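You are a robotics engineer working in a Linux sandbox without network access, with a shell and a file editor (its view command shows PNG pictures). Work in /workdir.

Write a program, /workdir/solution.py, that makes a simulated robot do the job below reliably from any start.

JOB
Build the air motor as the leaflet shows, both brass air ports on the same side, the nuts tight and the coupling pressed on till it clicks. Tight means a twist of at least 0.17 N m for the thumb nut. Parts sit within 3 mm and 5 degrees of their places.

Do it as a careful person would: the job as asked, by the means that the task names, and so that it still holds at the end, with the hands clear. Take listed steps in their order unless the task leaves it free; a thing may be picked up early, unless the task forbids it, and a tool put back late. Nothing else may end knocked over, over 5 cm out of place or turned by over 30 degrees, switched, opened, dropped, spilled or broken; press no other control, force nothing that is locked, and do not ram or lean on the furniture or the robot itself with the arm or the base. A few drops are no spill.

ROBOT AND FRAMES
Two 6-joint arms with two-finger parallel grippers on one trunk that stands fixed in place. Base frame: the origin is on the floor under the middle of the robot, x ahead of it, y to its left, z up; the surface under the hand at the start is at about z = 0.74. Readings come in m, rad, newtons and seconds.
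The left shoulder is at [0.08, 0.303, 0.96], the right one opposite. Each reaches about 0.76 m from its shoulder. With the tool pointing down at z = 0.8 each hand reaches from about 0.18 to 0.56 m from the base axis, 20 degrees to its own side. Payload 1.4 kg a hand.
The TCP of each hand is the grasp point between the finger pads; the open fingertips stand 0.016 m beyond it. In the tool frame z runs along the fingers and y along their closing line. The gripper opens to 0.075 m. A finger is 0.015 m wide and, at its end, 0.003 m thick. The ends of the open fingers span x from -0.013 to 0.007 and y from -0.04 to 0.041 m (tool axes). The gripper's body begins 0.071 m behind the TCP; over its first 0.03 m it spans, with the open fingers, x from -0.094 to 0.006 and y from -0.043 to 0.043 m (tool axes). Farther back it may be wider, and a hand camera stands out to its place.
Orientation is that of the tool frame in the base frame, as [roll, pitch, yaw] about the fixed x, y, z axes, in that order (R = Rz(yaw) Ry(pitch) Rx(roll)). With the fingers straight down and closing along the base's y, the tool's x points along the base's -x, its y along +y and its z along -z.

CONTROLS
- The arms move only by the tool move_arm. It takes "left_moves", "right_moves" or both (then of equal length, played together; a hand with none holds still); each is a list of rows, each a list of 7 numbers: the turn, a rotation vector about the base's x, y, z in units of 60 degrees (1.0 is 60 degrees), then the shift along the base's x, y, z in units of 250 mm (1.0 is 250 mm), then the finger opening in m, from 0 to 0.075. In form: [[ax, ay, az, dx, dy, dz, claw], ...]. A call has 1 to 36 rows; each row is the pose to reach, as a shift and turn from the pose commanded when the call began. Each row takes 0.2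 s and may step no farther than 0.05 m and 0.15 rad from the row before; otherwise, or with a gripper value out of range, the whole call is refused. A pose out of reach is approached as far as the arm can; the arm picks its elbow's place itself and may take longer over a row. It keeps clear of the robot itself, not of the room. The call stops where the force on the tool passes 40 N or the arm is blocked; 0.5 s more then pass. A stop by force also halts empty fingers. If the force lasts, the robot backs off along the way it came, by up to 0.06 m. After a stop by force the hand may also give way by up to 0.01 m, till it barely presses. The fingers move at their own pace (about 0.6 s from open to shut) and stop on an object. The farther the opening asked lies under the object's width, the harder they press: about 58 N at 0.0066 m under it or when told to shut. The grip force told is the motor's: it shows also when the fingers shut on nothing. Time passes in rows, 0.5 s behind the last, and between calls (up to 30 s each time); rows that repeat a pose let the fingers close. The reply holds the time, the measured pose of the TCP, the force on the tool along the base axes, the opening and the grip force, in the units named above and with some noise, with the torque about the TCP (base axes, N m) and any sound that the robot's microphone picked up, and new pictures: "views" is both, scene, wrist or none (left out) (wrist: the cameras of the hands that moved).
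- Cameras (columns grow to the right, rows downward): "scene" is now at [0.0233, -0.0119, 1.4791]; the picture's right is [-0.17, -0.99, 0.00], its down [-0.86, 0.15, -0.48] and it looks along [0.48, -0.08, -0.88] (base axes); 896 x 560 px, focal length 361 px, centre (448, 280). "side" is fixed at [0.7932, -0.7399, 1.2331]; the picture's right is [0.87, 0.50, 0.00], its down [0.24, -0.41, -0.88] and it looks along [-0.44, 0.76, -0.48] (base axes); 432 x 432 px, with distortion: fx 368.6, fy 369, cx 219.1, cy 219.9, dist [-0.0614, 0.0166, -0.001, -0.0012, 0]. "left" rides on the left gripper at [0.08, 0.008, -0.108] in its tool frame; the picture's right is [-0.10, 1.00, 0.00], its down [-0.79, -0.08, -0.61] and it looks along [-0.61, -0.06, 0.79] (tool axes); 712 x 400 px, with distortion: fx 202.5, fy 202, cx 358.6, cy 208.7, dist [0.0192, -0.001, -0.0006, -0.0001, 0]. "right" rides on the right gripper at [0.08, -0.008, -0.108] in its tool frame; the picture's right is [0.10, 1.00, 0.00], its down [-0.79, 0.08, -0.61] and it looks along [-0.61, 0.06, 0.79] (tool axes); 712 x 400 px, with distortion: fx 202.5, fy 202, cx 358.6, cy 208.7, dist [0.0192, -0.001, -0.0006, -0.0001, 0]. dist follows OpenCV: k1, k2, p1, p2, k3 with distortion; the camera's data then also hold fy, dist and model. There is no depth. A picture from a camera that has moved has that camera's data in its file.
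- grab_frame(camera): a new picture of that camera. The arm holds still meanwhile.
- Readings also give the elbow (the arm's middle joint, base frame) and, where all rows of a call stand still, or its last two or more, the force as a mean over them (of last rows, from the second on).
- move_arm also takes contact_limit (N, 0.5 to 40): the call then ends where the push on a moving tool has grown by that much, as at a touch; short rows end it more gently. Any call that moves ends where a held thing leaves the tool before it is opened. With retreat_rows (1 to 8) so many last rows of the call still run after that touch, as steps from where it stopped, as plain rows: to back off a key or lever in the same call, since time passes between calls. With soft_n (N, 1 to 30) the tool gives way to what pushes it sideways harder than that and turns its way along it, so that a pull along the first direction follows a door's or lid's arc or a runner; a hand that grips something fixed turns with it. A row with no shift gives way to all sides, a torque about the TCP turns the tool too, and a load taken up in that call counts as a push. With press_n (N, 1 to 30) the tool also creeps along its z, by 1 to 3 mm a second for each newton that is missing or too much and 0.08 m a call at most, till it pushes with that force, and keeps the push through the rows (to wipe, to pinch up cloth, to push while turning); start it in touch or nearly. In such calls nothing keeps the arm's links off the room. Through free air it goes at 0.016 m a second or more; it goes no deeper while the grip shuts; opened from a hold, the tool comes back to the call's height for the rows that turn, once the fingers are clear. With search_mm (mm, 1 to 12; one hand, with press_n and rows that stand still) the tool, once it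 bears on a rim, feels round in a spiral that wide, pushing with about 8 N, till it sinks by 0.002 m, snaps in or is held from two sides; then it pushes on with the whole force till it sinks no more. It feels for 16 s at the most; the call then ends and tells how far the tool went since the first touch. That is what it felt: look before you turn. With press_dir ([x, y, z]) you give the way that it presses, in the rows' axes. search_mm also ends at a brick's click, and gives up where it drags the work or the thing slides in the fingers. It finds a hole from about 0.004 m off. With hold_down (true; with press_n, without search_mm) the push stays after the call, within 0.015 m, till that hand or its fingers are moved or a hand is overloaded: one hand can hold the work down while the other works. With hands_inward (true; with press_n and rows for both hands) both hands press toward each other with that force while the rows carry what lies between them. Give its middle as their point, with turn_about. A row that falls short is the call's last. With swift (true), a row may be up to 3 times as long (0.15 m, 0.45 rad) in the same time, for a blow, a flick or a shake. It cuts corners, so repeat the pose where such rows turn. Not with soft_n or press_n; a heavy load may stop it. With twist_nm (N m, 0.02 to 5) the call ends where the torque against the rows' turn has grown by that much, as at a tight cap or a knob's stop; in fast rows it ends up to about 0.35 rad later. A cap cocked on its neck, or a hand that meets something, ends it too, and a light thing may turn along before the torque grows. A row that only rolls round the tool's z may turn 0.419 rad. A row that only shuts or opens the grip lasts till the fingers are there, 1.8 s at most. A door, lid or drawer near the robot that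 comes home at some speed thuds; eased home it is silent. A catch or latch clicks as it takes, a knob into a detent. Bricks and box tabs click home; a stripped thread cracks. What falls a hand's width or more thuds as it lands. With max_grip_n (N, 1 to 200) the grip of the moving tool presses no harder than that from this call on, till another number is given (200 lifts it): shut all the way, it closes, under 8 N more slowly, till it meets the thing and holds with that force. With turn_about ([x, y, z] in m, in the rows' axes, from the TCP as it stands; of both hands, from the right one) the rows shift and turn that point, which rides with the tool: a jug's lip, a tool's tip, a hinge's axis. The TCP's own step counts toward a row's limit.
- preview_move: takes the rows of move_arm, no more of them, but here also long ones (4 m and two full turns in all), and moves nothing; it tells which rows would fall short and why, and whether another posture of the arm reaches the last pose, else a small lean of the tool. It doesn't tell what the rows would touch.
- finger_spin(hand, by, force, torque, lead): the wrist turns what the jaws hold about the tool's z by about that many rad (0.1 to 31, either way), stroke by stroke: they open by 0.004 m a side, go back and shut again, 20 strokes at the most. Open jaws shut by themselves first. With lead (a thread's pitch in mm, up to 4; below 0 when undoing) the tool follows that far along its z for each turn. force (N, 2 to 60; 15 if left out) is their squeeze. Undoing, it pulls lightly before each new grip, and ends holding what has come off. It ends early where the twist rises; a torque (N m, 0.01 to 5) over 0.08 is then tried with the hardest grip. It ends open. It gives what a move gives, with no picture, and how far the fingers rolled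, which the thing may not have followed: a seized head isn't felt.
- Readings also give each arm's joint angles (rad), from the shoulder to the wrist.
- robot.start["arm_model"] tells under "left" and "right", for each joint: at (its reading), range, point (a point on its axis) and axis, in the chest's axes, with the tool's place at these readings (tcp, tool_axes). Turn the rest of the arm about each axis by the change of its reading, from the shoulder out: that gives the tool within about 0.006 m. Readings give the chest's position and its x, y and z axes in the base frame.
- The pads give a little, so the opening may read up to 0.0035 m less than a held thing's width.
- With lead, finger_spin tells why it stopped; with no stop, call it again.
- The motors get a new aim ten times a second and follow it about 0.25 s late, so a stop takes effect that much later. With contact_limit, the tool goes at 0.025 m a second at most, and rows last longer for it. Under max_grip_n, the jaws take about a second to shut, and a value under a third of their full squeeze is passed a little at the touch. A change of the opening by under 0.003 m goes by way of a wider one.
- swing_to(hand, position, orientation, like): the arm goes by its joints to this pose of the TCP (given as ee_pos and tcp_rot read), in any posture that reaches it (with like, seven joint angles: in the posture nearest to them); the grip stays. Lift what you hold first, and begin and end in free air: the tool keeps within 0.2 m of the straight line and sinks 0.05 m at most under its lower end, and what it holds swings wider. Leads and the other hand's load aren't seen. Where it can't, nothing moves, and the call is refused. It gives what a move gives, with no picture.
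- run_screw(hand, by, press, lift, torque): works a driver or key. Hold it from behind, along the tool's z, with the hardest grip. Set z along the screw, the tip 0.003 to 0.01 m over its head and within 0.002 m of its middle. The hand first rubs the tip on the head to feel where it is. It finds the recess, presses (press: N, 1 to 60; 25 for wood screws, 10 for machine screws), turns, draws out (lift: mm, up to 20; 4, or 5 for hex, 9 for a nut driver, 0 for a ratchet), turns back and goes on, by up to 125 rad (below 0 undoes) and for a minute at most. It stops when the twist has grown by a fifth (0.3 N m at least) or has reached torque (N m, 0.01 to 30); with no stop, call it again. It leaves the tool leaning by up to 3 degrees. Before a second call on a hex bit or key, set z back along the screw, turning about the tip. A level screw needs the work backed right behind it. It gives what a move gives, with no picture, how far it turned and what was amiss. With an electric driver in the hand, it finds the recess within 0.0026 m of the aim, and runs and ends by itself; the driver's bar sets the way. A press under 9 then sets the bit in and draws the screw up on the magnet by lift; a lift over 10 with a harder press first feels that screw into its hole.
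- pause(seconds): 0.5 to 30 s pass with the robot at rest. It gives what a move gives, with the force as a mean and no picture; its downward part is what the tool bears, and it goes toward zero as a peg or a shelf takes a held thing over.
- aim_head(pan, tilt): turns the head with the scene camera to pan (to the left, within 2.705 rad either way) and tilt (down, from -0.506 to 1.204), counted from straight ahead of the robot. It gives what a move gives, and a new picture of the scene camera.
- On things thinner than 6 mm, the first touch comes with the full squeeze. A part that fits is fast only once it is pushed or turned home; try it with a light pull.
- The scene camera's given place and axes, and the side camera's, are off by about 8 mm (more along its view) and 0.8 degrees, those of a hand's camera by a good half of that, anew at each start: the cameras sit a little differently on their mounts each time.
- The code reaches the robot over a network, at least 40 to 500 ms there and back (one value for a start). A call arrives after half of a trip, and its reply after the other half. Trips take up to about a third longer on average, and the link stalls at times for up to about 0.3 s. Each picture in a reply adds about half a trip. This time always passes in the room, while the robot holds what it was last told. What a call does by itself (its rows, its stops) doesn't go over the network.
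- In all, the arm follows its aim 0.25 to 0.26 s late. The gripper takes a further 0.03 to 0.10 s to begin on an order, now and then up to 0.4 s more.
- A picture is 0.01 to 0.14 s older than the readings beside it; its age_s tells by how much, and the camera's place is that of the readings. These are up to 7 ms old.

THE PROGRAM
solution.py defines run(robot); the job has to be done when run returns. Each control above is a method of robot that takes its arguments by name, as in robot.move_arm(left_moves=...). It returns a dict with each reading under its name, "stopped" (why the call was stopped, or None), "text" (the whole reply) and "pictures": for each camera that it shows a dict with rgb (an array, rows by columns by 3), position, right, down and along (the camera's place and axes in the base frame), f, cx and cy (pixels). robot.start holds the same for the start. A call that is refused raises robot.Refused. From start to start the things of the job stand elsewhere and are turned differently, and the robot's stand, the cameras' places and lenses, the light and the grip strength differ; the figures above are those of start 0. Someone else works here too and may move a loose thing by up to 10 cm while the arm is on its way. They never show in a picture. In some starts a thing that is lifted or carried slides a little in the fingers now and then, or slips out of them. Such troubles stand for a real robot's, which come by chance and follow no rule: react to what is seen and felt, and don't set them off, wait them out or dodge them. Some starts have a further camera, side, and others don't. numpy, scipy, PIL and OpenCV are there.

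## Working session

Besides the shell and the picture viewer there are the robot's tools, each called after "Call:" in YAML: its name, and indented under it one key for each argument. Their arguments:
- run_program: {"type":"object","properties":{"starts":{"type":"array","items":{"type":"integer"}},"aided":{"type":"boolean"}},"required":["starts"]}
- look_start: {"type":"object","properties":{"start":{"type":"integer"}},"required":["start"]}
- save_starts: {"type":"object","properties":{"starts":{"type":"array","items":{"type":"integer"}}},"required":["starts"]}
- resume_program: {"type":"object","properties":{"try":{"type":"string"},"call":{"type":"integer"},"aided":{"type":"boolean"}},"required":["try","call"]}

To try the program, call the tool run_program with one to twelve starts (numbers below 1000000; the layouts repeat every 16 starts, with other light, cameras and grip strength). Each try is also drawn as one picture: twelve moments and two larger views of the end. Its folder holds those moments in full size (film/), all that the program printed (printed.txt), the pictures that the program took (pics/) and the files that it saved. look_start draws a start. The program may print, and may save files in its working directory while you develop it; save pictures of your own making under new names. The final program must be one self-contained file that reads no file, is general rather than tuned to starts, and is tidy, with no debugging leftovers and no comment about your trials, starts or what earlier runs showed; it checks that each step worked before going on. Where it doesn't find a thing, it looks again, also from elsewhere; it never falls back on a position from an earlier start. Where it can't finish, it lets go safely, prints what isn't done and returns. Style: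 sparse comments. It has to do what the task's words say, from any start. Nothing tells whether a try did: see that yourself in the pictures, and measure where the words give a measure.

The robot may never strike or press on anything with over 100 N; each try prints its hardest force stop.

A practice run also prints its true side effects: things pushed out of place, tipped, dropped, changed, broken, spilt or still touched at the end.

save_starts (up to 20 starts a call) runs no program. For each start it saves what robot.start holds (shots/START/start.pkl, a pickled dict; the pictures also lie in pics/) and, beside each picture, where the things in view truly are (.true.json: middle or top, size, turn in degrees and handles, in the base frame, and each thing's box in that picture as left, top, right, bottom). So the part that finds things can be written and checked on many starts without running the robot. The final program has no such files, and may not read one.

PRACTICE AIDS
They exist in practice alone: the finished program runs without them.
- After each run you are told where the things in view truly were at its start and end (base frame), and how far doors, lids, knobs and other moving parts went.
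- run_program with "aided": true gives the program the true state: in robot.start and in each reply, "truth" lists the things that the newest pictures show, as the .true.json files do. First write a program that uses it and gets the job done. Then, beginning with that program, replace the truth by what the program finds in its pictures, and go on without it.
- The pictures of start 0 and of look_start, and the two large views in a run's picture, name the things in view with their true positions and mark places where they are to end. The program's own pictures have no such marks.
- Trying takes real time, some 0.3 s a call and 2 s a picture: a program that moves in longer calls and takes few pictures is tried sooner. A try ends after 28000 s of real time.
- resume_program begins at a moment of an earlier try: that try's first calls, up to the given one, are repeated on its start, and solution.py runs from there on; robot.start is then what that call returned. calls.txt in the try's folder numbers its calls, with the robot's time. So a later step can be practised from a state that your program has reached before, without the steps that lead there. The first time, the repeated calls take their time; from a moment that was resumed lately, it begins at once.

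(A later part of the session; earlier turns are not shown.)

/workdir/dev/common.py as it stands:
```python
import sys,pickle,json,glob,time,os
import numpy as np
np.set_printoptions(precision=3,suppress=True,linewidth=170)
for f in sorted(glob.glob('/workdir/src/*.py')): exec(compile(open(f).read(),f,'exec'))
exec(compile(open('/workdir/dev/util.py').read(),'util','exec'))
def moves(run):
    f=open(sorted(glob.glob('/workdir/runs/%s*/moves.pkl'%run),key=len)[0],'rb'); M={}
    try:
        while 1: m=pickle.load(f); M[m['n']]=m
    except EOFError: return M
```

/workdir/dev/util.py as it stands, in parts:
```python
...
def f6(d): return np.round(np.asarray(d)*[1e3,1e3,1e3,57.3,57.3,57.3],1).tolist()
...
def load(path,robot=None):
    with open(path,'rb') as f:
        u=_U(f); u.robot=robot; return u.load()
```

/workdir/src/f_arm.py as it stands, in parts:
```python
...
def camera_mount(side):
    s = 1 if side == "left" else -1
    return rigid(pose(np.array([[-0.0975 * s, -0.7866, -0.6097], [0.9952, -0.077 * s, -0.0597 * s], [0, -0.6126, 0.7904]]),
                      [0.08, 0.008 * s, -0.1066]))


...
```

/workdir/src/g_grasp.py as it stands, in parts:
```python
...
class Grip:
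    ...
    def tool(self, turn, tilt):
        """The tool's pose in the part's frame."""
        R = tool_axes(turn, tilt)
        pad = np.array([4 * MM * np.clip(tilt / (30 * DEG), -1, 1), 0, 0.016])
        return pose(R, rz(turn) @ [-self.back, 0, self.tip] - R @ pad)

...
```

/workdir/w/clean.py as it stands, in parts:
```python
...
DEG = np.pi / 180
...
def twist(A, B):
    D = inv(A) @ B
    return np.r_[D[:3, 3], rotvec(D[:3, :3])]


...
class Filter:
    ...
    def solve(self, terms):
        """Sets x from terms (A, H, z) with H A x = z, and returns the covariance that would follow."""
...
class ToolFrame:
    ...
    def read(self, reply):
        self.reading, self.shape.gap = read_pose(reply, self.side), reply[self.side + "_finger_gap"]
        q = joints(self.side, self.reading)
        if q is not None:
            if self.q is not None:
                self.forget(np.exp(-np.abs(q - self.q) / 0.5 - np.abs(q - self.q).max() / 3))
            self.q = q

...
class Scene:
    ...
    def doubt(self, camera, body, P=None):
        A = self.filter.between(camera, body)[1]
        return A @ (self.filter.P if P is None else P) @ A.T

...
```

```bash
cd /workdir && for r in runs/03[2357]_*; do grep -m1 "look l" $r/dev.log | cut -c1-175 | sed "s/^/$(basename $r | cut -c10-) /"; grep -m1 "look r" $r/dev.log | cut -c1-175| sed "s/^/$(basename $r | cut -c10-) /"; done; cat runs/037_start33/pics/010_right.json; cat runs/037_start33/pics/003_scene.json
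```

```text
0    5   19.4   look l 0.9s base 0.89/0.42/11 coup 0.91/0.21/11 nut 0.89/0.73/1 nut 0.86/0.57/0 cyli* 0.86/0.89/5  | dcyl [-3.4, -20.0, -19.1, -5.0, -1.4, -0.5] Ecy[3.5, 5.3, -0
11    6   21.6   look l 1.0s cyli* 0.83/0.86/2 bear 0.62/0.42/2 bear 0.84/0.55/1 base 0.90/0.39/1 nut 0.90/0.76/0 nut 0.88/0.68/1  | dcyl [7.9, -11.4, 3.6, -0.1, -2.5, 0.6] Ecy[1
11    8   25.9   look r 0.7s nut* 0.89/0.88/1 plat 0.89/0.84/0 vane 0.89/0.25/1 vane 0.94/0.58/0 vane 0.94/0.53/0 vane 0.93/0.47/0  | dnut [-7.7, 0.1, -8.1, -0.7, 2.2, 1.0] Enu[1
14    5   18.0   look l 1.1s cyli* 0.65/0.89/5 plat 0.86/0.94/8 roto 0.85/0.16/3 bear 0.76/0.29/1 base 0.85/0.39/0 bear 0.74/0.15/0  | dcyl [4.6, 15.6, 5.3, 2.0, -2.3, -0.0] Ecy[
14   10   34.1   look r 1.0s base 0.88/0.40/3 bear 0.71/0.29/1 bear 0.73/0.05/0 nut 0.81/0.93/4 coup 0.79/0.22/0 vane* 0.77/0.29/2  | dvan [6.3, 1.7, -12.5, -1.8, 2.3, 0.5] 
15    5   16.8   look l 1.2s coup 0.71/0.60/5 cyli* 0.44/0.79/9  | dcyl [-22.0, -7.6, 3.4, -4.1, 1.7, 1.0] Ecy[-14.5, -0.6, -0.2] z0-40 y1
15    9   26.6   look r 0.5s nut* 0.92/0.86/6 base 0.89/0.53/1 vane 0.95/0.69/2  | dnut [13.0, 2.0, -6.6, 0.1, 0.7, -1.8] Enu[-8.9, 3.1, 0.0] z0-26
2    5   17.9   look l 0.5s cyli* 0.55/0.93/3 coup 0.78/0.66/1  | dcyl [-7.6, 8.5, 4.6, 1.1, 3.9, -0.7] Ecy[-1.9, 4.1, -0.1] z0-40 y-1
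2  236  478.2   look r 0.6s plat* 0.82/0.88/3 nut 0.78/0.88/2 nut* 0.82/0.73/4 bear 0.67/0.05/0 roto 0.68/0.21/3 cyli* 0.89/0.43/3 MISS base | dbas [3.5, -3.2, -3.7, 2.2, 0.6, -
4    5   20.3   look l 0.8s cyli* 0.49/0.91/15 plat 0.82/0.90/60 nut 0.81/0.86/8 bear 0.76/0.34/15 base 0.60/0.26/4  | dcyl [29.7, 0.0, 19.6, 6.3, -4.1, -0.6] Ecy[-0.7, 1.5, -0.
4    7   24.6   look r 1.0s plat 0.87/0.93/1 bear 0.73/0.25/0 nut* 0.86/0.88/1 base 0.87/0.49/1 bear 0.75/0.19/1 vane 0.82/0.29/5  | dnut [-2.5, -4.0, -7.3, -2.1, 0.9, 1.5] Enu[
5    5   19.8   look l 1.6s cyli* 0.85/0.92/9 base 0.90/0.44/12 bear 0.76/0.27/1 bear 0.88/0.24/0 nut 0.84/0.69/0 coup 0.79/0.37/0  | dcyl [10.6, -13.8, 0.2, 1.1, -0.4, 2.2] Ecy
5    7   26.4   look r 1.0s base 0.78/0.45/4 bear 0.68/0.27/1 nut 0.81/0.80/0 bear 0.70/0.14/1 nut 0.85/0.68/1 vane* 0.65/0.25/3  | dvan [-10.4, -10.8, -9.8, 2.0, 4.6, -3.3] 
7    5   19.7   look l 1.2s cyli* 0.82/0.93/4 base 0.83/0.39/6 nut 0.85/0.79/7 coup 0.87/0.66/2 nut 0.79/0.62/2 vane 0.92/0.62/0  | dcyl [6.2, -0.9, -6.9, -2.0, 1.7, 2.5] Ecy[-6
7    9   29.4   look r 0.5s nut* 0.85/0.85/3  | dnut [15.5, 4.4, 0.6, 0.8, -2.2, 1.5] Enu[-6.9, -3.4, 0.0] z0-26
8   14   40.4   look l 0.7s cyli 0.84/0.88/5 base* 0.78/0.51/12 coup 0.74/0.68/1 bear 0.68/0.29/0 bear 0.62/0.33/0 roto 0.67/0.22/0  | dbas [11.3, 9.8, -5.7, 0.7, -2.7, -1.1] Eb
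8    5   18.3   look r 1.8s cyli* 0.93/0.86/3 coup 0.90/0.67/0 base 0.90/0.37/1 nut 0.91/0.77/1 vane 0.84/0.35/3  | dcyl [3.6, -2.1, -1.2, 1.4, 2.0, -0.8] Ecy[-4.2, 8.4, -0.1] z
16   18   41.7   look l 1.2s cyli 0.56/0.91/4 bear 0.72/0.46/8 bear 0.75/0.45/4 roto 0.70/0.34/1 nut 0.87/0.71/2 bear* 0.90/0.32/2  | dbea [-8.7, 10.2, -18.4, 2.6, 4.9, -2.1] 
16    5   14.9   look r 0.4s cyli* 0.82/0.80/2 nut 0.85/0.89/0 bear 0.89/0.43/2 bear 0.86/0.42/2 bear 0.70/0.33/2  | dcyl [7.5, 12.5, -11.5, 2.1, -2.6, 2.1] Ecy[-0.4, 2.2, -0.1] 
18    5   15.3   look l 0.3s cyli* 0.87/0.91/5 coup 0.90/0.68/0 bear 0.76/0.49/3  | dcyl [-1.6, -7.7, 5.1, 1.3, 4.0, -0.5] Ecy[3.9, -1.0, -0.1] z0-40 y0
18    8   22.4   look r 0.5s plat 0.92/0.94/2 nut* 0.87/0.87/1 bear 0.67/-0.00/0 cyli 0.57/0.61/0 nut 0.83/0.58/0  | dnut [-4.8, 5.2, -3.6, 0.4, 0.7, -3.0] Enu[0.9, -2.3, -0.0] z
19    5   14.1   look l 1.3s cyli* 0.68/0.91/3 bear 0.69/0.38/2 base 0.88/0.47/5 plat 0.87/0.73/1 bear 0.77/0.33/1 nut 0.85/0.69/0  | dcyl [-6.1, 14.1, -4.1, 0.6, 0.7, -1.7] Ecy[
19   10   25.4   look r 0.6s plat* 0.67/0.91/3 nut 0.86/0.86/1 coup 0.74/0.59/1 vane 0.78/0.30/0 vane 0.83/0.52/0 vane 0.81/0.50/0  | dpla [10.0, 4.0, -8.8, 1.2, -1.3, 1.3] Epl[1
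20    5   14.0   look l 0.7s cyli* 0.64/0.92/7 plat 0.82/0.87/2 bear 0.71/0.36/5 base 0.79/0.41/11 nut 0.84/0.87/10 nut 0.78/0.63/0  | dcyl [17.1, -2.5, 18.0, 6.8, -4.6, -0.6] Ec
20    8   21.2   look r 1.0s plat 0.85/0.93/2 bear 0.72/0.21/0 nut* 0.85/0.87/3 base 0.85/0.52/1 vane 0.71/0.29/3 bear 0.77/0.38/2  | dnut [-3.4, 3.0, -7.6, -2.3, 1.2, 1.7] Enu[1
21    5   14.4   look l 0.5s cyli* 0.75/0.92/3 base 0.84/0.47/4 nut 0.80/0.73/1 bear 0.78/0.36/1 bear 0.66/0.29/1 nut 0.80/0.59/1  | dcyl [-11.4, 12.6, 1.4, 1.6, -0.9, 2.2] Ecy[4
21    8   23.0   look r 1.2s base 0.78/0.45/4 bear 0.68/0.20/1 nut 0.86/0.80/2 nut 0.86/0.66/0 bear 0.64/0.09/2 vane* 0.67/0.26/3  | dvan [-13.9, 10.3, -10.2, 2.6, 4.5, -3.0] 
23    5   14.7   look l 0.5s cyli* 0.81/0.90/5 base 0.84/0.45/11 nut 0.87/0.80/7 coup 0.85/0.65/3 nut 0.86/0.65/0 vane 0.81/0.58/3  | dcyl [-19.4, -6.1, -6.5, -2.0, 1.7, 1.8] Ecy
23   10   28.1   look r 0.2s nut* 0.89/0.86/3  | dnut [-1.2, -2.9, -1.4, 0.8, -2.4, -0.8] Enu[3.4, 1.0, 0.0] z0-26
26    5   14.4   look l 1.0s cyli* 0.89/0.88/3 bear 0.81/0.39/2 plat 0.90/0.91/1 base 0.95/0.42/1 coup 0.93/0.66/0 roto 0.86/0.32/0  | dcyl [1.0, -15.3, -6.8, -1.9, 0.3, 0.6] Ecy
26   10   27.9   look r 0.4s nut* 0.93/0.86/2 nut 0.89/0.76/0 vane 0.92/0.22/2 vane 0.93/0.57/0 vane 0.93/0.46/0 vane 0.97/0.05/0  | dnut [-9.4, 1.0, -16.9, 0.1, 4.2, 0.6] Enu[0.
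27    6   16.4   look l 0.5s cyli* 0.80/0.86/3 bear 0.79/0.45/1 bear 0.84/0.52/1 base 0.85/0.42/0 nut 0.84/0.79/0 roto 0.81/0.44/1  | dcyl [0.8, -1.3, 2.8, 0.0, -2.8, 1.8] Ecy[1.
27    9   23.6   look r 0.4s nut* 0.90/0.87/2 plat 0.92/0.86/0 vane 0.92/0.27/1 vane 0.95/0.64/0 vane 0.94/0.62/0 vane 0.95/0.57/0  | dnut [-0.6, 9.3, -8.0, -0.7, 2.1, 1.4] Enu[-
30    5   14.6   look l 0.5s cyli* 0.85/0.89/1 plat 0.88/0.94/3 roto 0.84/0.16/1 bear 0.75/0.32/1 base 0.88/0.38/1 nut 0.89/0.67/0  | dcyl [10.8, 4.4, 4.7, 1.6, -2.2, 0.1] Ecy[-2
30    8   22.1   look r 0.4s nut* 0.91/0.88/1 nut 0.90/0.85/0 base 0.91/0.39/1 roto 0.90/0.31/0 bear 0.83/0.25/0 coup 0.93/0.60/0  | dnut [-3.8, -3.9, -11.3, -1.9, 2.6, 0.2] Enu[
31    5   13.4   look l 0.5s cyli* 0.85/0.85/4 plat 0.88/0.94/2 roto 0.79/0.28/2 base 0.88/0.42/9 bear 0.77/0.25/2 coup 0.86/0.65/1  | dcyl [-8.7, -14.8, 0.9, -3.6, 0.6, -1.8] Ec
31   10   25.7   look r 0.3s nut* 0.90/0.87/2 base 0.86/0.51/1 vane 0.98/0.73/5  | dnut [0.6, 7.1, -7.6, -0.1, 0.6, -2.0] Enu[-0.7, -2.4, -0.0] z0-26
16   19   52.9   look l 0.5s cyli 0.52/0.87/6 nut 0.79/0.69/18 bear* 0.89/0.29/35  | dbea [-12.7, 11.8, -17.9, 2.5, 4.8, -2.1] 
16    6   21.0   look r 0.5s cyli* 0.82/0.80/2 nut 0.85/0.89/1 bear 0.87/0.45/2 bear 0.87/0.40/1 bear 0.71/0.34/2  | dcyl [8.7, 9.8, -11.5, 2.1, -2.6, 2.2] Ecy[2.0, 0.8, -0.1] z0
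19    5   17.2   look l 0.7s cyli* 0.75/0.91/3 bear 0.58/0.40/1 base 0.89/0.47/6 plat 0.86/0.73/1 bear 0.77/0.31/1 nut 0.85/0.68/0  | dcyl [-5.9, 14.3, -4.1, 0.7, 0.7, -1.8] Ecy[
19   10   30.3   look r 0.7s plat* 0.64/0.90/2 nut 0.82/0.86/2 coup 0.68/0.58/5 vane 0.77/0.30/1 vane 0.89/0.52/0 vane 0.88/0.50/0  | dpla [9.8, 3.9, -9.5, 1.3, -1.5, 0.9] Epl[1.
23    5   17.9   look l 0.6s cyli* 0.81/0.90/5 base 0.84/0.45/11 nut 0.88/0.81/7 coup 0.86/0.65/3 nut 0.85/0.65/0 vane 0.86/0.58/2  | dcyl [-19.7, -5.8, -6.6, -2.0, 1.7, 1.9] Ecy
23   10   32.8   look r 0.4s nut* 0.89/0.87/2  | dnut [-0.3, -2.2, -1.8, 0.7, -2.3, -0.6] Enu[3.5, 0.1, -0.0] z0-26
32   18   51.8   look l 2.3s cyli 0.50/0.88/6 bear 0.73/0.43/15 roto 0.86/0.33/3 nut 0.89/0.76/3 bear* 0.89/0.28/3  | dbea [-13.2, 14.8, -18.0, 2.5, 5.1, -1.7] 
32    5   18.4   look r 0.8s cyli* 0.86/0.78/2 nut 0.90/0.89/0 bear 0.70/0.36/1 bear 0.93/0.41/1 bear 0.79/0.36/2 roto 0.79/0.42/0  | dcyl [7.7, 7.6, -11.2, 2.1, -2.8, 2.0] Ecy[0
33    5   15.9   look l 0.9s cyli* 0.79/0.90/2 base 0.79/0.43/3 plat 0.79/0.76/0 nut 0.84/0.68/0 nut 0.84/0.68/0 bear 0.85/0.34/1  | dcyl [-1.1, -5.1, -11.1, -3.0, -1.1, -2.2] Ec
33    8   24.1   look r 0.6s vane 0.92/0.74/6 vane 0.94/0.69/11 vane 0.86/0.64/10 MISS plate | dpla [-24.7, -22.8, -15.5, 0.5, 4.3, 0.2] Epl[1.4, -9.6, -0.1] z0-14 y0
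34    5   19.1   look l 0.7s cyli* 0.83/0.92/8 bear 0.78/0.46/1 coup 0.87/0.68/0  | dcyl [5.3, 1.3, 4.3, 1.0, 3.8, -1.0] Ecy[1.6, 6.3, -0.0] z0-40 y1
34    8   28.3   look r 0.7s plat 0.92/0.94/2 nut* 0.88/0.88/0 base 0.83/0.38/0 cyli 0.79/0.64/0  | dnut [-6.5, 2.1, -4.2, 0.4, 0.9, -3.2] Enu[1.8, -0.1, -0.0] z0-26
36    5   19.1   look l 1.9s cyli* 0.53/0.88/11 plat 0.81/0.88/34 nut 0.89/0.81/14 base 0.82/0.36/24  | dcyl [23.6, 15.2, 20.8, 6.5, -4.6, -0.8] Ecy[-7.3, -6.7, -0.0] z0-40 y1
36    8   28.6   look r 0.8s plat 0.81/0.94/3 nut* 0.89/0.85/1 base 0.86/0.45/6 vane 0.80/0.21/4  | dnut [4.2, 4.1, -8.8, -2.1, 1.1, 0.6] Enu[-1.1, -6.7, -0.0] z0-26
38    5   17.4   look l 1.9s cyli* 0.81/0.90/2 bear 0.84/0.44/1 nut 0.89/0.84/2 base 0.87/0.48/1 nut 0.81/0.53/1 vane 0.70/0.34/4  | dcyl [5.3, 4.9, -5.4, 1.4, -2.6, 0.4] Ecy[-0.
38    8   26.7   look r 0.5s nut* 0.86/0.88/2  | dnut [-1.7, -5.2, -9.4, -1.8, 1.0, 0.8] Enu[0.8, -0.7, -0.0] z0-26
40   12   38.7   look l 2.8s bear 0.79/0.45/1 bear 0.77/0.51/1 roto* 0.75/0.31/3 nut 0.82/0.80/1 cyli 0.83/0.95/1 nut 0.87/0.70/0  | drot [-6.0, 2.9, -7.1, -0.6, 2.9, 0.1] Ero[0.
40    5   18.6   look r 0.7s cyli* 0.89/0.89/2 coup 0.83/0.65/1 base 0.86/0.34/0 nut 0.80/0.73/1 vane 0.82/0.33/7  | dcyl [-10.1, 7.9, -2.0, 1.2, 2.3, 0.1] Ecy[-0.4, -1.7, -0.0] 
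41   18   52.6   look l 3.5s roto* 0.61/0.46/2 base 0.84/0.63/5 plat 0.90/0.88/1 vane 0.83/0.32/3 vane 0.89/0.55/0 vane 0.82/0.50/0  | drot [9.3, 6.3, 0.8, -0.2, -2.7, -3.7] Ero[
41    5   16.2   look r 1.6s cyli* 0.93/0.87/7 nut 0.93/0.72/0 coup 0.88/0.63/1 base 0.84/0.42/1 bear 0.74/0.09/1 bear 0.79/0.24/1  | dcyl [-16.9, 2.9, -5.5, -1.0, -0.2, 1.8] Ecy
42    5   17.7   look l 2.3s cyli* 0.86/0.90/1 bear 0.82/0.40/1 plat 0.86/0.87/2 base 0.91/0.44/0 coup 0.87/0.65/0 roto 0.79/0.42/1  | dcyl [-5.9, -7.5, -7.2, -1.9, 0.4, 0.2] Ecy
42    8   26.1   look r 3.0s nut* 0.91/0.88/2 nut 0.82/0.77/0 vane 0.80/0.19/2 vane 0.88/0.52/0 vane 0.91/0.47/0 vane 0.94/0.22/0  | dnut [-9.9, 1.3, -17.8, 0.1, 4.1, -0.1] Enu[1
43    6   22.6   look l 2.5s cyli* 0.86/0.86/2 bear 0.84/0.53/1 bear 0.86/0.45/0 base 0.92/0.42/1 nut 0.90/0.79/0 roto 0.88/0.37/1  | dcyl [2.7, -4.3, 2.9, -0.0, -2.8, 1.8] Ecy[0
43    9   32.4   look r 1.5s nut* 0.88/0.86/2 plat 0.79/0.77/0 vane 0.85/0.22/1 vane 0.89/0.51/0 vane 0.89/0.45/0 vane 0.89/0.38/0  | dnut [-0.7, 6.7, -9.4, -0.7, 1.8, 1.4] Enu[-
44    5   20.1   look l 1.3s cyli* 0.79/0.87/5 bear 0.81/0.32/1 coup 0.87/0.67/0 base 0.85/0.41/5 nut 0.75/0.50/1  | dcyl [9.9, -15.6, -6.3, -0.0, -1.7, 2.3] Ecy[-5.2, -5.7, -0.0
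44   10   34.1   look r 2.6s nut 0.89/0.79/5 nut 0.91/0.74/1 vane* 0.80/0.43/2  | dvan [14.8, 9.8, 3.0, -1.8, -4.1, 5.0] 
45    5   17.3   look l 1.2s cyli* 0.93/0.88/3 bear 0.70/0.40/1 bear 0.69/0.43/1 base 0.95/0.35/1 nut 0.87/0.66/1 roto 0.84/0.35/0  | dcyl [-3.5, 7.1, -2.3, -0.2, -1.4, 3.3] Ecy[
45    8   26.1   look r 0.8s nut* 0.92/0.87/3 nut 0.93/0.86/1 vane 0.96/0.72/1 vane 0.98/0.87/0  | dnut [8.7, 10.6, 4.1, 1.1, -2.9, -0.0] Enu[-2.0, -4.9, -0.0] z0-26
46    5   15.9   look l 2.2s cyli* 0.85/0.89/3 plat 0.87/0.94/4 roto 0.81/0.16/0 base 0.85/0.38/1 bear 0.78/0.11/1  | dcyl [14.4, 9.0, 4.7, 1.9, -2.3, -0.6] Ecy[-4.2, 0.5, -0.0] 
46    8   24.3   look r 1.4s nut* 0.87/0.89/1 nut 0.83/0.87/0 base 0.90/0.43/1 roto 0.86/0.30/1 coup 0.87/0.57/0  | dnut [-6.5, -5.7, -11.0, -2.0, 2.6, -0.2] Enu[-0.1, 0.3, -0.0]
{"position": [0.3158, -0.3493, 0.9021], "right": [0.0834, 0.9946, -0.0629], "down": [0.2368, 0.0415, 0.9706], "along": [0.968, -0.0959, -0.2321], "f": 202.5, "cx": 358.6, "cy": 208.7, "fy": 202.0, "dist": [0.0192, -0.001, -0.0006, -0.0001, 0], "model": "radial", "age_s": 0.04}{"position": [0.0293, 0.0001, 1.484], "right": [0.0021, -1.0, 0.0], "down": [-0.8414, -0.0018, -0.5404], "along": [0.5404, 0.0011, -0.8414], "f": 452.3, "cx": 448.0, "cy": 280.0, "age_s": 0.052}
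```

View /workdir/runs/037_start33/pics/010_right.png

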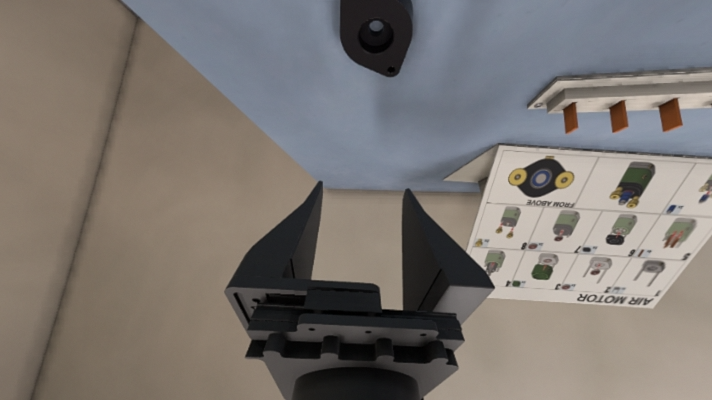

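```bash
cd /workdir && cat > dev/q6.py <<'E'
exec(open('/workdir/dev/common.py').read())
rows=[]
for r in sorted(glob.glob('/workdir/runs/03[57]_*'))+sorted(glob.glob('/workdir/runs/033_*')):
    cks=sorted(glob.glob(r+'/ck*.pkl'),key=lambda s:int(s.split('ck')[-1][:-4]))
    if not cks: continue
    try: job=load(cks[-1])
    except Exception as e: print(r,e); continue
    for a in job.arms:
        e=a.tool.errors; i=a.tool.i; P0=job.doubt[i,i] if hasattr(job,'doubt') else None
        d=e.copy(); d[6:10]-=np.array([0.3,0.25,0.45,1.2])*DEG
        print(r[-11:],a.side[0],np.round(e[:10]/DEG,1),f6(e[16:22]),f6(e[22:28]),f6(twist(camera_mount(a.side),a.camera.rel)),'chi2 %.0f'%(d@np.linalg.solve(P0,d)) if P0 is not None else '')
        rows.append(np.r_[e[:10]/DEG,f6(e[16:22]),f6(e[22:28]),f6(twist(camera_mount(a.side),a.camera.rel))])
print(np.mean(rows,0).round(1)); print(np.std(rows,0).round(1))
E
python3 dev/q6.py
```

```text
035_start16 l [-0.3  0.3 -1.3 -3.9  1.3  2.3  0.2  0.   0.6  0.8] [-22.0, 3.8, 0.1, -0.3, -0.3, -0.4] [-0.5, -0.0, 0.2, 0.0, 0.2, -0.1] [3.2, 2.6, -0.7, -0.1, 0.4, 0.1] chi2 9
035_start16 r [-0.1 -0.  -0.3 -2.2  0.5 -2.9  0.5  0.1  0.4  1. ] [-11.7, -4.4, 0.8, 0.1, -0.8, -0.4] [-0.2, 0.1, 0.1, -0.1, 0.2, 0.0] [4.8, 0.5, 2.6, 0.0, 0.2, 0.2] chi2 5
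035_start19 l [-0.7  0.2 -0.2  0.3  2.3  2.   0.5 -0.1  0.3  0.9] [2.9, -2.4, -1.8, -0.1, -0.9, -0.3] [-0.5, -0.0, -0.6, 0.1, 0.2, -0.1] [2.2, -3.1, 1.8, 0.3, 0.5, -0.3] chi2 10
035_start19 r [ 0.4 -0.1 -0.2 -0.8 -0.5 -0.7  0.7 -0.2  0.3  1.1] [-5.8, -3.1, -1.2, -0.2, -1.0, -0.4] [-0.5, -0.5, -0.9, -0.2, -0.0, 0.3] [1.1, 0.4, -6.1, -0.1, -0.0, 0.0] chi2 12
035_start23 l [-0.4 -0.1  0.3 -0.4  1.  -2.1  0.6 -0.1  0.5  1.1] [3.5, 0.4, -0.2, 0.1, -0.9, -0.2] [-0.6, 0.2, -0.4, 0.0, -0.1, -0.0] [-0.2, 0.1, 1.1, -0.1, 0.1, -0.1] chi2 8
035_start23 r [ 0.4 -0.   0.1  2.6 -1.6 -0.3  0.3  0.1  0.2  1.2] [13.5, 1.4, -1.4, 0.1, -0.5, 0.0] [-0.2, -0.1, -0.8, 0.0, 0.2, 0.0] [2.3, -0.1, -11.6, 0.3, -0.2, 0.1] chi2 6
037_start32 l [-0.2 -0.  -1.1 -4.1  1.3  2.2  0.4  0.1  0.5  1. ] [-18.1, 0.8, 0.9, -0.2, -0.2, -0.4] [-0.5, 0.1, -0.2, -0.1, -0.1, -0.1] [0.4, -0.0, 3.1, -0.1, 0.3, 0.5] chi2 9
037_start32 r [ 0.4  0.3 -0.1 -2.1  0.7 -2.8  0.4 -0.1  0.4  1.2] [-5.6, -8.1, -0.0, 0.0, -0.9, -0.6] [-0.3, 0.1, -0.5, -0.3, -0.1, 0.0] [0.8, -3.0, 4.1, 0.0, 0.1, -0.5] chi2 9
037_start33 l [-0.1  0.7 -0.1 -2.3 -0.2  2.3  0.5  0.   0.4  1.1] [-8.3, 1.9, 1.5, -0.2, -1.3, -0.0] [-0.4, -0.1, -0.6, 0.0, -0.1, -0.1] [-3.1, -4.1, -4.9, -0.1, -0.1, 0.0] chi2 11
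037_start33 r [ 0.6  0.4 -0.1 -4.2 -0.9 -1.5  0.6  0.   0.4  1.5] [-17.1, -4.9, 2.7, 0.3, -1.2, -0.2] [0.0, -0.1, 0.1, -0.1, 0.0, 0.1] [-2.2, 1.0, -4.1, 0.0, -0.6, -0.3] chi2 10
037_start34 l [ 0.1  0.5 -0.2  4.4 -0.7  0.7  0.2  0.3  0.4  0.9] [15.9, 1.2, -2.9, 0.2, -0.8, 0.4] [-0.5, 0.2, -0.7, -0.2, -0.1, -0.1] [0.1, -5.5, -9.2, 0.1, 0.1, 0.1] chi2 9
037_start34 r [-0.4  0.3  0.3  0.   2.3  2.7  0.5  0.   0.4  1. ] [1.5, -1.2, -0.1, -0.3, -1.1, 0.1] [-0.3, -0.0, -0.6, 0.1, 0.0, -0.0] [8.8, 0.5, 0.8, -0.1, -0.1, -0.2] chi2 8
037_start36 l [ 0.6  1.1 -0.7  8.2 -1.3  0.5  0.1  0.2  0.6  1.2] [27.2, -5.5, -4.4, 0.0, -0.6, 0.5] [1.0, -0.3, 0.7, 0.1, 0.0, 0.1] [-0.7, 0.7, -4.0, 0.2, -0.2, 0.3] chi2 19
037_start36 r [ 0.2 -0.9  0.4 -0.9  0.8 -2.3  0.8  0.2  0.5  1.1] [-5.8, -9.9, -0.1, -0.2, -0.7, -0.5] [-0.0, -0.2, -0.1, -0.1, 0.2, 0.1] [0.4, -1.7, -1.0, 0.3, 0.1, -0.4] chi2 10
037_start38 l [ 0.4 -0.4  0.1  0.2  2.3 -1.5  0.5  0.2  0.4  1. ] [-3.5, -9.3, 0.3, -0.1, -0.4, -0.4] [-0.3, -0.1, -0.5, -0.0, -0.1, 0.1] [-4.6, -0.0, -7.8, -0.2, -0.1, 0.0] chi2 4
037_start38 r [ 1.6  0.1  0.1 -0.3 -1.7 -4.2  0.7 -0.   0.3  1.2] [1.2, -8.9, -0.8, -0.1, -1.2, -0.2] [-0.5, -0.1, -1.2, -0.3, 0.0, 0.1] [-1.3, 1.9, 8.7, -0.3, 0.1, 0.0] chi2 19
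037_start40 l [-0.6 -0.4 -0.2 -0.3  3.2 -0.5  0.5  0.1  0.3  0.8] [-2.3, -5.8, 0.3, -0.1, -0.2, -0.6] [-0.6, 0.0, -0.5, 0.0, 0.1, -0.0] [-0.2, 3.0, 0.3, -0.3, -0.1, 0.3] chi2 7
037_start40 r [ 1.  -0.3 -0.   1.8 -2.3  0.5  0.6 -0.   0.5  1.4] [2.7, -2.4, -1.2, 0.1, -0.5, -0.3] [-0.3, -0.1, -0.5, -0.1, -0.0, 0.0] [-2.8, 2.6, 5.7, -0.2, -0.3, -0.4] chi2 10
037_start41 l [-0.4  0.1 -0.5  3.   1.4  4.9  0.4  0.   0.4  1. ] [10.6, -3.2, -2.6, -0.2, -0.4, -0.4] [-0.4, 0.1, -0.4, -0.2, 0.2, -0.2] [-4.1, 0.5, 7.4, 0.4, 0.3, 0.4] chi2 8
037_start41 r [ 0.6  0.  -0.3 -0.2 -0.8 -1.   0.5  0.   0.4  0.9] [-4.6, -6.5, -0.9, 0.1, -0.6, -0.6] [-0.4, -0.0, -0.5, -0.1, 0.2, -0.0] [1.5, 3.6, -1.9, -0.1, -0.1, 0.1] chi2 7
037_start42 l [ 0.4  0.  -0.4 -1.  -1.5 -0.4  0.4  0.1  0.5  1. ] [-4.7, 0.7, -0.5, 0.1, -0.5, -0.2] [-0.6, 0.1, -0.3, -0.0, 0.2, -0.1] [0.6, 1.9, -7.7, -0.0, 0.2, 0.3] chi2 5
037_start42 r [-0.5 -0.6 -0.  -3.4 -0.6  0.5  0.4  0.1  0.4  1. ] [-18.2, 0.8, 0.6, -0.1, -0.3, 0.2] [-0.2, -0.0, -0.8, -0.1, 0.1, -0.0] [6.6, -1.4, -4.1, 0.4, 0.2, 0.3] chi2 5
037_start43 l [-0.1  0.3 -0.3  3.  -0.5 -1.3  0.6  0.2  0.5  1.1] [12.5, -2.1, -1.8, -0.1, -0.9, 0.1] [-0.2, -0.1, -0.1, 0.2, 0.2, 0.1] [-1.4, 1.2, -2.1, 0.4, -0.0, 0.3] chi2 5
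037_start43 r [ 0.1  0.1 -0.2 -1.1  0.5 -1.3  0.4 -0.   0.3  0.9] [-6.9, -5.3, 1.2, -0.1, -0.5, -0.4] [-0.3, 0.1, -1.0, -0.0, 0.1, -0.0] [5.3, -0.9, -2.8, 0.1, -0.0, -0.1] chi2 6
037_start44 l [ 0.9 -0.2 -0.1 -1.3 -2.2 -1.3  0.6  0.2  0.4  1. ] [-9.5, -3.4, 0.0, -0.0, -0.6, -0.3] [-0.4, 0.1, -0.5, -0.0, 0.2, -0.1] [-3.3, -2.4, 12.3, 0.2, 0.1, 0.0] chi2 8
037_start44 r [ 0.7  0.4 -0.2  3.4 -0.3 -4.9  0.4  0.2  0.3  1.1] [7.9, -8.1, -2.4, -0.3, -0.8, -0.8] [-0.8, -0.1, -0.6, -0.0, 0.2, 0.1] [1.7, 4.7, -5.1, -0.3, 0.0, -0.2] chi2 16
037_start45 l [ 0.7 -0.  -0.   0.7 -1.6 -3.7  0.6  0.2  0.5  1. ] [2.2, -4.9, -1.4, 0.1, -0.8, -0.2] [-1.1, -0.1, -0.2, 0.0, 0.2, 0.1] [-2.5, -2.3, -5.3, 0.3, -0.1, -0.1] chi2 9
037_start45 r [ 0.5 -0.3 -0.6  4.3 -0.8 -0.4  0.4  0.1  0.7  1.2] [12.1, -3.6, -5.2, -0.4, -0.5, -0.4] [-0.7, -0.1, 0.0, -0.2, 0.0, -0.0] [-2.0, -0.0, 3.1, -0.0, -0.1, 0.1] chi2 10
037_start46 l [ 0.5  0.5 -0.1  3.1  0.7 -0.5  0.4  0.1  0.4  1. ] [9.7, -7.7, -2.3, 0.1, -1.0, 0.1] [-0.2, -0.0, -0.5, 0.0, 0.1, 0.0] [1.0, 0.5, -6.5, 0.3, 0.2, 0.2] chi2 7
037_start46 r [ 0.  -0.  -0.2 -1.8  1.2 -0.6  0.5 -0.   0.4  1. ] [-7.6, -5.4, -0.6, -0.1, -0.8, -0.1] [-0.2, -0.3, -0.5, -0.1, -0.2, 0.2] [-2.5, -0.4, -5.6, -0.5, -0.2, 0.2] chi2 5
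033_start16 l [ 0.2  1.2 -2.2 -3.7  1.4  2.2  0.1  0.   0.4  1.4] [-28.4, 2.8, 1.4, -0.4, -0.2, -0.7] [0.2, 0.1, -0.1, -0.0, 0.0, -0.1] [3.0, 2.7, -1.0, -0.1, 0.4, -0.0] 
033_start16 r [ 0.1 -0.1 -0.3 -2.2  0.6 -2.7  0.5  0.2  0.4  1. ] [-12.7, -6.7, 1.0, 0.0, -0.7, -0.3] [-0.3, -0.2, 0.1, -0.1, 0.2, 0.2] [5.1, 0.5, 2.6, 0.0, 0.1, 0.2] 
033_start18 l [-0.5  0.3  0.1  4.3 -0.7  0.4  0.3  0.1  0.6  0.9] [22.8, -0.1, -2.8, 0.2, -0.7, 0.4] [-0.3, -0.2, -0.3, 0.2, -0.0, 0.1] [-0.2, -1.2, -3.4, 0.1, 0.0, 0.2] 
033_start18 r [-0.7  0.2  0.3 -0.   2.6  2.9  0.5  0.1  0.5  1.1] [1.6, -1.9, -0.8, -0.3, -1.4, -0.3] [-0.3, -0.1, -0.4, -0.1, 0.2, -0.0] [-0.6, 2.2, 3.2, -0.1, -0.1, 0.0] 
033_start19 l [-0.8  0.2 -0.4  0.3  2.2  2.   0.5 -0.   0.4  1. ] [4.8, 0.2, -1.3, -0.1, -0.8, 0.0] [-0.3, 0.1, -0.5, -0.0, 0.1, -0.1] [2.3, -3.2, 1.9, 0.3, 0.5, -0.3] 
033_start19 r [ 0.5 -0.1 -0.  -1.  -0.5 -0.5  0.7 -0.2  0.3  0.8] [-1.0, -0.7, -1.3, -0.1, -0.9, -0.2] [-0.2, -0.6, -0.6, -0.1, 0.1, 0.3] [1.3, 0.4, -6.0, -0.1, -0.1, 0.0] 
033_start20 l [ 0.1 -0.6  0.5  8.1 -1.2  1.   0.4  0.2  0.5  1.1] [37.3, -1.8, -6.0, 0.3, -0.2, 0.4] [-0.2, 0.1, 0.2, 0.0, 0.1, -0.0] [4.1, 3.7, 9.9, -0.1, 0.4, 0.1] 
033_start20 r [ 0.1  0.   0.  -1.3  0.8 -2.7  0.4  0.3  0.5  1.2] [-5.0, -9.5, 0.5, -0.2, -0.8, -0.4] [-0.1, -0.1, 0.0, 0.0, 0.3, 0.1] [3.1, -2.3, 0.9, 0.0, 0.0, 0.1] 
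033_start21 l [ 0.2  0.6 -0.3  2.1 -1.8 -1.6  0.5 -0.1  0.4  0.9] [13.7, -0.6, -2.5, -0.1, -1.2, -0.5] [-0.4, 0.0, -0.3, 0.0, 0.3, 0.0] [1.4, 2.2, 1.7, 0.1, 0.4, -0.2] 
033_start21 r [ 0.  -0.2  0.3 -1.5 -1.   4.3  0.6  0.1  0.3  1.4] [-6.8, 0.2, -1.8, -0.2, -1.4, -0.2] [-0.1, -0.1, -0.6, 0.1, -0.2, -0.1] [6.1, 4.6, -6.5, -0.5, 0.0, -0.2] 
033_start23 l [-0.3  0.   0.2 -0.5  1.1 -2.2  0.5  0.1  0.4  1.1] [1.4, -1.0, 0.1, 0.0, -0.9, -0.2] [-0.6, 0.0, -0.3, 0.2, 0.0, 0.1] [-0.6, 0.1, 1.2, -0.1, 0.2, -0.1] 
033_start23 r [ 0.6 -0.2  0.3  2.5 -1.7 -0.3  0.3  0.   0.3  0.9] [12.3, 0.6, -0.9, 0.0, -0.3, -0.2] [0.0, 0.1, -1.0, -0.0, 0.1, -0.1] [2.3, -0.0, -11.8, 0.3, -0.2, 0.2] 
033_start26 l [ 0.2  0.1 -0.3 -1.1 -1.4 -0.2  0.4  0.1  0.5  1.2] [-0.7, 1.4, 0.0, -0.0, -0.6, -0.1] [-0.4, 0.1, -0.1, -0.2, 0.1, -0.1] [-2.7, 2.8, 1.8, -0.1, 0.3, 0.3] 
033_start26 r [-0.1 -0.3 -0.3 -2.9 -1.   0.2  0.2  0.2  0.4  1.2] [-15.4, -0.6, 1.0, 0.0, -0.3, -0.0] [-0.0, -0.0, -0.0, 0.0, -0.0, -0.0] [-1.0, -0.9, -6.8, 0.1, -0.2, 0.0] 
033_start27 l [-0.2  0.1  0.   2.8 -0.5 -1.2  0.5  0.3  0.4  1.3] [12.9, -4.8, -1.4, 0.0, -0.9, -0.3] [-0.2, -0.1, 0.2, 0.1, 0.1, 0.1] [1.0, 0.4, -2.8, 0.0, 0.1, 0.3] 
033_start27 r [-0.1  0.1 -0.3 -1.3  0.5 -1.4  0.5  0.2  0.5  1. ] [-11.3, -6.9, 1.3, -0.1, -0.6, -0.6] [-0.2, -0.2, -0.6, -0.2, 0.0, 0.1] [-4.5, 1.0, -0.5, 0.1, -0.6, -0.3] 
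033_start30 l [-0.   0.6 -0.5  3.3  0.7 -0.5  0.5  0.2  0.4  1.1] [10.4, -5.4, -2.7, 0.2, -1.0, 0.1] [0.2, -0.2, -0.2, 0.1, -0.0, 0.1] [-1.3, 1.1, 0.4, -0.3, -0.1, -0.2] 
033_start30 r [-0.7 -0.1 -0.1 -2.5  1.1 -0.3  0.3  0.2  0.5  1.2] [-12.5, -1.3, 2.8, 0.1, -0.2, -0.2] [-0.0, 0.0, -0.0, -0.0, 0.0, 0.0] [1.6, 0.9, -3.9, -0.1, 0.1, 0.2] 
033_start31 l [ 1.1 -0.1  0.1  1.5 -2.6  2.5  0.6  0.3  0.4  0.8] [-1.1, -1.9, -1.4, 0.1, -0.8, 0.4] [-0.6, -0.2, -0.6, 0.1, 0.0, -0.0] [-0.5, -0.4, -0.7, -0.0, 0.2, 0.4] 
033_start31 r [ 0.2  0.5  0.2 -0.3  1.5  1.3  0.3  0.1  0.4  1.4] [-3.6, -7.1, -0.1, -0.2, -1.2, -0.0] [-0.2, 0.0, -0.4, -0.3, 0.2, -0.1] [-1.5, 2.4, -8.8, 0.1, -0.1, -0.1] 
[ 0.1  0.1 -0.2  0.2  0.  -0.2  0.5  0.1  0.4  1.1 -0.2 -3.  -0.8 -0.1 -0.7 -0.2 -0.3 -0.1 -0.4 -0.   0.1  0.   0.6  0.4 -1.4  0.   0.   0. ]
[ 0.5  0.4  0.4  2.8  1.4  2.1  0.1  0.1  0.1  0.2 12.6  3.5  1.8  0.2  0.3  0.3  0.3  0.2  0.4  0.1  0.1  0.1  2.9  2.2  5.2  0.2  0.2  0.2]
```

```bash
cd /workdir && grep -l "RELAY" runs/037*/dev.log; grep -h "TROUBLE\|FOUND\|MOVED\|RELAY" runs/037*/dev.log | cut -c1-200 | grep -v "^ *[0-9][0-9]\? " ; cat dev/tr.py; cat dev/t_lie.py
```

```text
runs/037_start33/dev.log
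runs/037_start42/dev.log
runs/037_start45/dev.log
runs/037_start46/dev.log
 164  322.3   MOVED cylinder cylinder [-1.0, -0.8, -6.4, -0.8, 1.4, -0.1] 1.38 > 0.67
 784 1566.3   MOVED base cylinder [-1.8, -1.4, -0.3, 0.1, 0.0, -0.6] 1.37 > 1.35
 122  289.1 TROUBLE Trouble('the cylinder is not where it was') 
 127  298.6   FOUND cylinder [369.7, 52.2, 740.0] yaw -166.0 lean 0.2 -> [407.9, 121.8, 739.9] yaw -157.5 lean 0.2 1.21
 333  650.2   MOVED base cylinder [-1.1, 1.2, 0.1, -0.0, 0.1, -0.1] 0.88 > 0.87
 931 1739.1 RELAY
 161  336.9   MOVED rotor rotor [-0.3, 0.4, -0.3, -0.1, -0.0, -11.6] 0.86 > 0.66
 886 1817.6   MOVED coupling coupling [1.9, 0.9, -0.3, 0.0, 0.0, 0.9] 0.98 > 0.92
 893 1826.1   MOVED coupling coupling [1.5, 1.1, -0.5, -0.0, 0.1, 3.1] 1.02 > 0.94
 130  298.4 TROUBLE Trouble('the cylinder slipped out of the fingers') 
 142  338.2 TROUBLE Trouble('the cylinder is not where it was') 
 153  374.8 TROUBLE Trouble('the cylinder is not where it was') 
 164  413.9 TROUBLE Trouble('the cylinder is not where it was') 
 175  451.1 TROUBLE Trouble('the cylinder is not where it was') 
 186  492.9 TROUBLE Trouble('the cylinder is not where it was') 
 182  322.6   MOVED vane vane [-2.3, 0.1, 1.4, -0.0, 3.0, 0.0] 0.97 > 0.89
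 279  491.7   MOVED vane vane [-2.5, 0.1, 1.6, 0.0, 3.2, 0.0] 1.07 > 1.03
 483  816.5   MOVED nut nut [0.9, -1.5, 0.0, -0.0, -0.0, -0.3] 1.25 > 1.25
 109  236.8   MOVED cylinder cylinder [0.4, 0.2, -6.6, 0.5, -0.9, 0.1] 1.24 > 0.58
 259  532.5   MOVED vane vane [2.1, -1.5, 0.0, -0.0, 0.0, 0.0] 1.19 > 1.17
 371  740.9 TROUBLE Trouble('the plate is not where it was') 
 376  750.8   FOUND plate [433.9, -426.0, 740.0] yaw 158.0 lean 0.1 -> [437.0, -350.3, 740.0] yaw 161.5 lean 0.1 1.17 0.95
 419  833.2   MOVED bearing bearing [1.1, 1.4, -0.1, 0.0, 0.0, 0.1] 0.94 > 0.93
 662 1425.0   MOVED base cylinder [1.9, -0.9, 0.3, 0.0, -0.0, -0.3] 1.32 > 1.23
 329  612.1   MOVED base cylinder [-0.8, 1.4, 0.2, 0.0, -0.0, 0.4] 0.93 > 0.91
 493  888.9 TROUBLE Trouble('the nut is not where it was') 
 498  899.3   FOUND nut [558.7, -203.4, 740.0] yaw -0.0 lean 0.0 -> [565.6, -324.2, 752.1] yaw -91.2 lean 90.0 0.87
 500  905.0   FOUND nut [563.4, -323.5, 752.1] yaw -94.1 lean 90.0 -> [564.6, -323.8, 752.0] yaw -93.1 lean 90.1 1.36
 502  907.7 RELAY
 533  952.1   FOUND nut [370.1, -196.4, 752.1] yaw 156.0 lean 90.0 -> [369.7, -197.3, 751.8] yaw -125.7 lean 90.0 1.18
 535  955.0 RELAY
 548  978.4   MOVED nut nut [3.1, -0.2, 0.2, 0.1, 2.6, 0.0] 1.39 > 1.25
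 561 1007.6   FOUND nut [379.6, -180.0, 740.0] yaw -44.7 lean 0.0 -> [378.0, -177.7, 739.8] yaw -0.1 lean 0.2 1.35
 784 1553.4   MOVED base cylinder [1.6, -0.3, 0.1, 0.1, -0.0, 0.3] 1.26 > 1.19
 346  720.2   MOVED base cylinder [-0.9, 1.3, 0.2, 0.0, -0.0, 0.0] 0.97 > 1.00
 412  848.1   MOVED bearing bearing [0.0, 1.8, -0.2, 0.0, 0.0, -0.1] 1.12 > 1.11
 668 1496.9   MOVED base cylinder [2.2, -0.7, 0.2, 0.0, -0.1, 0.0] 1.35 > 1.30
 337  629.8   MOVED base cylinder [0.7, -1.4, 0.4, -0.0, 0.1, 0.3] 0.95 > 0.94
 647 1318.5 RELAY
 647 1318.5 TROUBLE Trouble('no hand can take the base') 
 648 1323.0 RELAY
 648 1323.0 TROUBLE Trouble('no hand can take the base') 
 649 1329.0 RELAY
 649 1329.0 TROUBLE Trouble('no hand can take the base') 
 650 1334.6 RELAY
 650 1334.6 TROUBLE Trouble('no hand can take the base') 
 651 1339.5 RELAY
 651 1339.5 TROUBLE Trouble('no hand can take the base') 
 652 1344.0 RELAY
 652 1344.0 TROUBLE Trouble('no hand can take the base') 
 336  579.6   MOVED base cylinder [-0.9, 1.6, 0.2, 0.1, 0.1, 0.3] 0.92 > 0.91
 568 1031.0   MOVED base plate [-2.8, 0.6, -0.9, 0.1, -0.1, -3.1] 1.07 > 1.01
 839 1507.3 RELAY
import json,sys,numpy as np,glob
# tr.py run name [n0 n1]: changes in the true place of things of that kind
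run=glob.glob('/workdir/runs/%s'%sys.argv[1])[0]; names=sys.argv[2].split(','); n0,n1=(int(sys.argv[3]),int(sys.argv[4])) if len(sys.argv)>3 else (0,1e9)
seen=[]
for l in open(run+'/truth.jsonl'):
    n,c,L=json.loads(l)
    for name,p,yaw,tilt,z in L:
        if name not in names: continue
        key=(name,np.array(p),yaw,tilt)
        if not any(k[0]==name and np.linalg.norm(k[1]-p)<0.0019 and abs((k[2]-yaw+180)%360-180)<(2 if name in('base','cylinder','plate','rotor') else 400) and abs((k[3] or 0)-(tilt or 0))<2 for k in seen[-8:]):
            seen.append(key)
            if n0<=n<=n1: print(n,c,name,np.round(np.array(p)*1e3),'yaw',yaw,'tilt',tilt,'z',np.round(np.array(z)*1e3-740))
exec(open('/workdir/dev/common.py').read())
job=load('/workdir/runs/035_start16/ck166.pkl'); ims=[]
for n in map(int,sys.argv[1:]):
    sc,view,wanted,kw=load('/workdir/runs/035_start16/v%04d.pkl'%n)
    th=sc.all('rotor')[0]; others=[t for t in sc.things if t is not th]+sc.tools; th.shape=SHAPES['lying rotor']
    region=job.top*(norm(GRID-apply(th.pose(),th.shape.middle)[:2])<0.06)
    ms=detect(view,'rotor',others,region,4,True)
    print(n,[(show(m.place),round(m.share,2),round(m.score,2)) for m in ms])
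    T=th.pose(); M=pose(None,th.shape.middle); F=T@M@pose(rx(np.pi))@inv(M)
    for name,P in (('same',T),('flip',F)):
        m=locate(view,th,others,np.diag(spread([1,4,4],[6,0.5,0.5])**2),[P])
        print('  ',name,m and ('%.2f %.2f %.2f'%(m.share,m.tint,m.score),mm(apply(m.place,[0,0,0.0386]))))
        if name=='same':
            c=view.project(apply(m.place,th.shape.middle)).astype(int); b=(c[0]-45,max(0,c[1]-45),c[0]+45,max(0,c[1]-45)+90)
            ims.append(np.vstack([draw(view,[],4,b),draw(view,[(m.outline,m.rel)],4,b)]))
cv2.imwrite('/workdir/w/a.png',np.hstack(ims))
```

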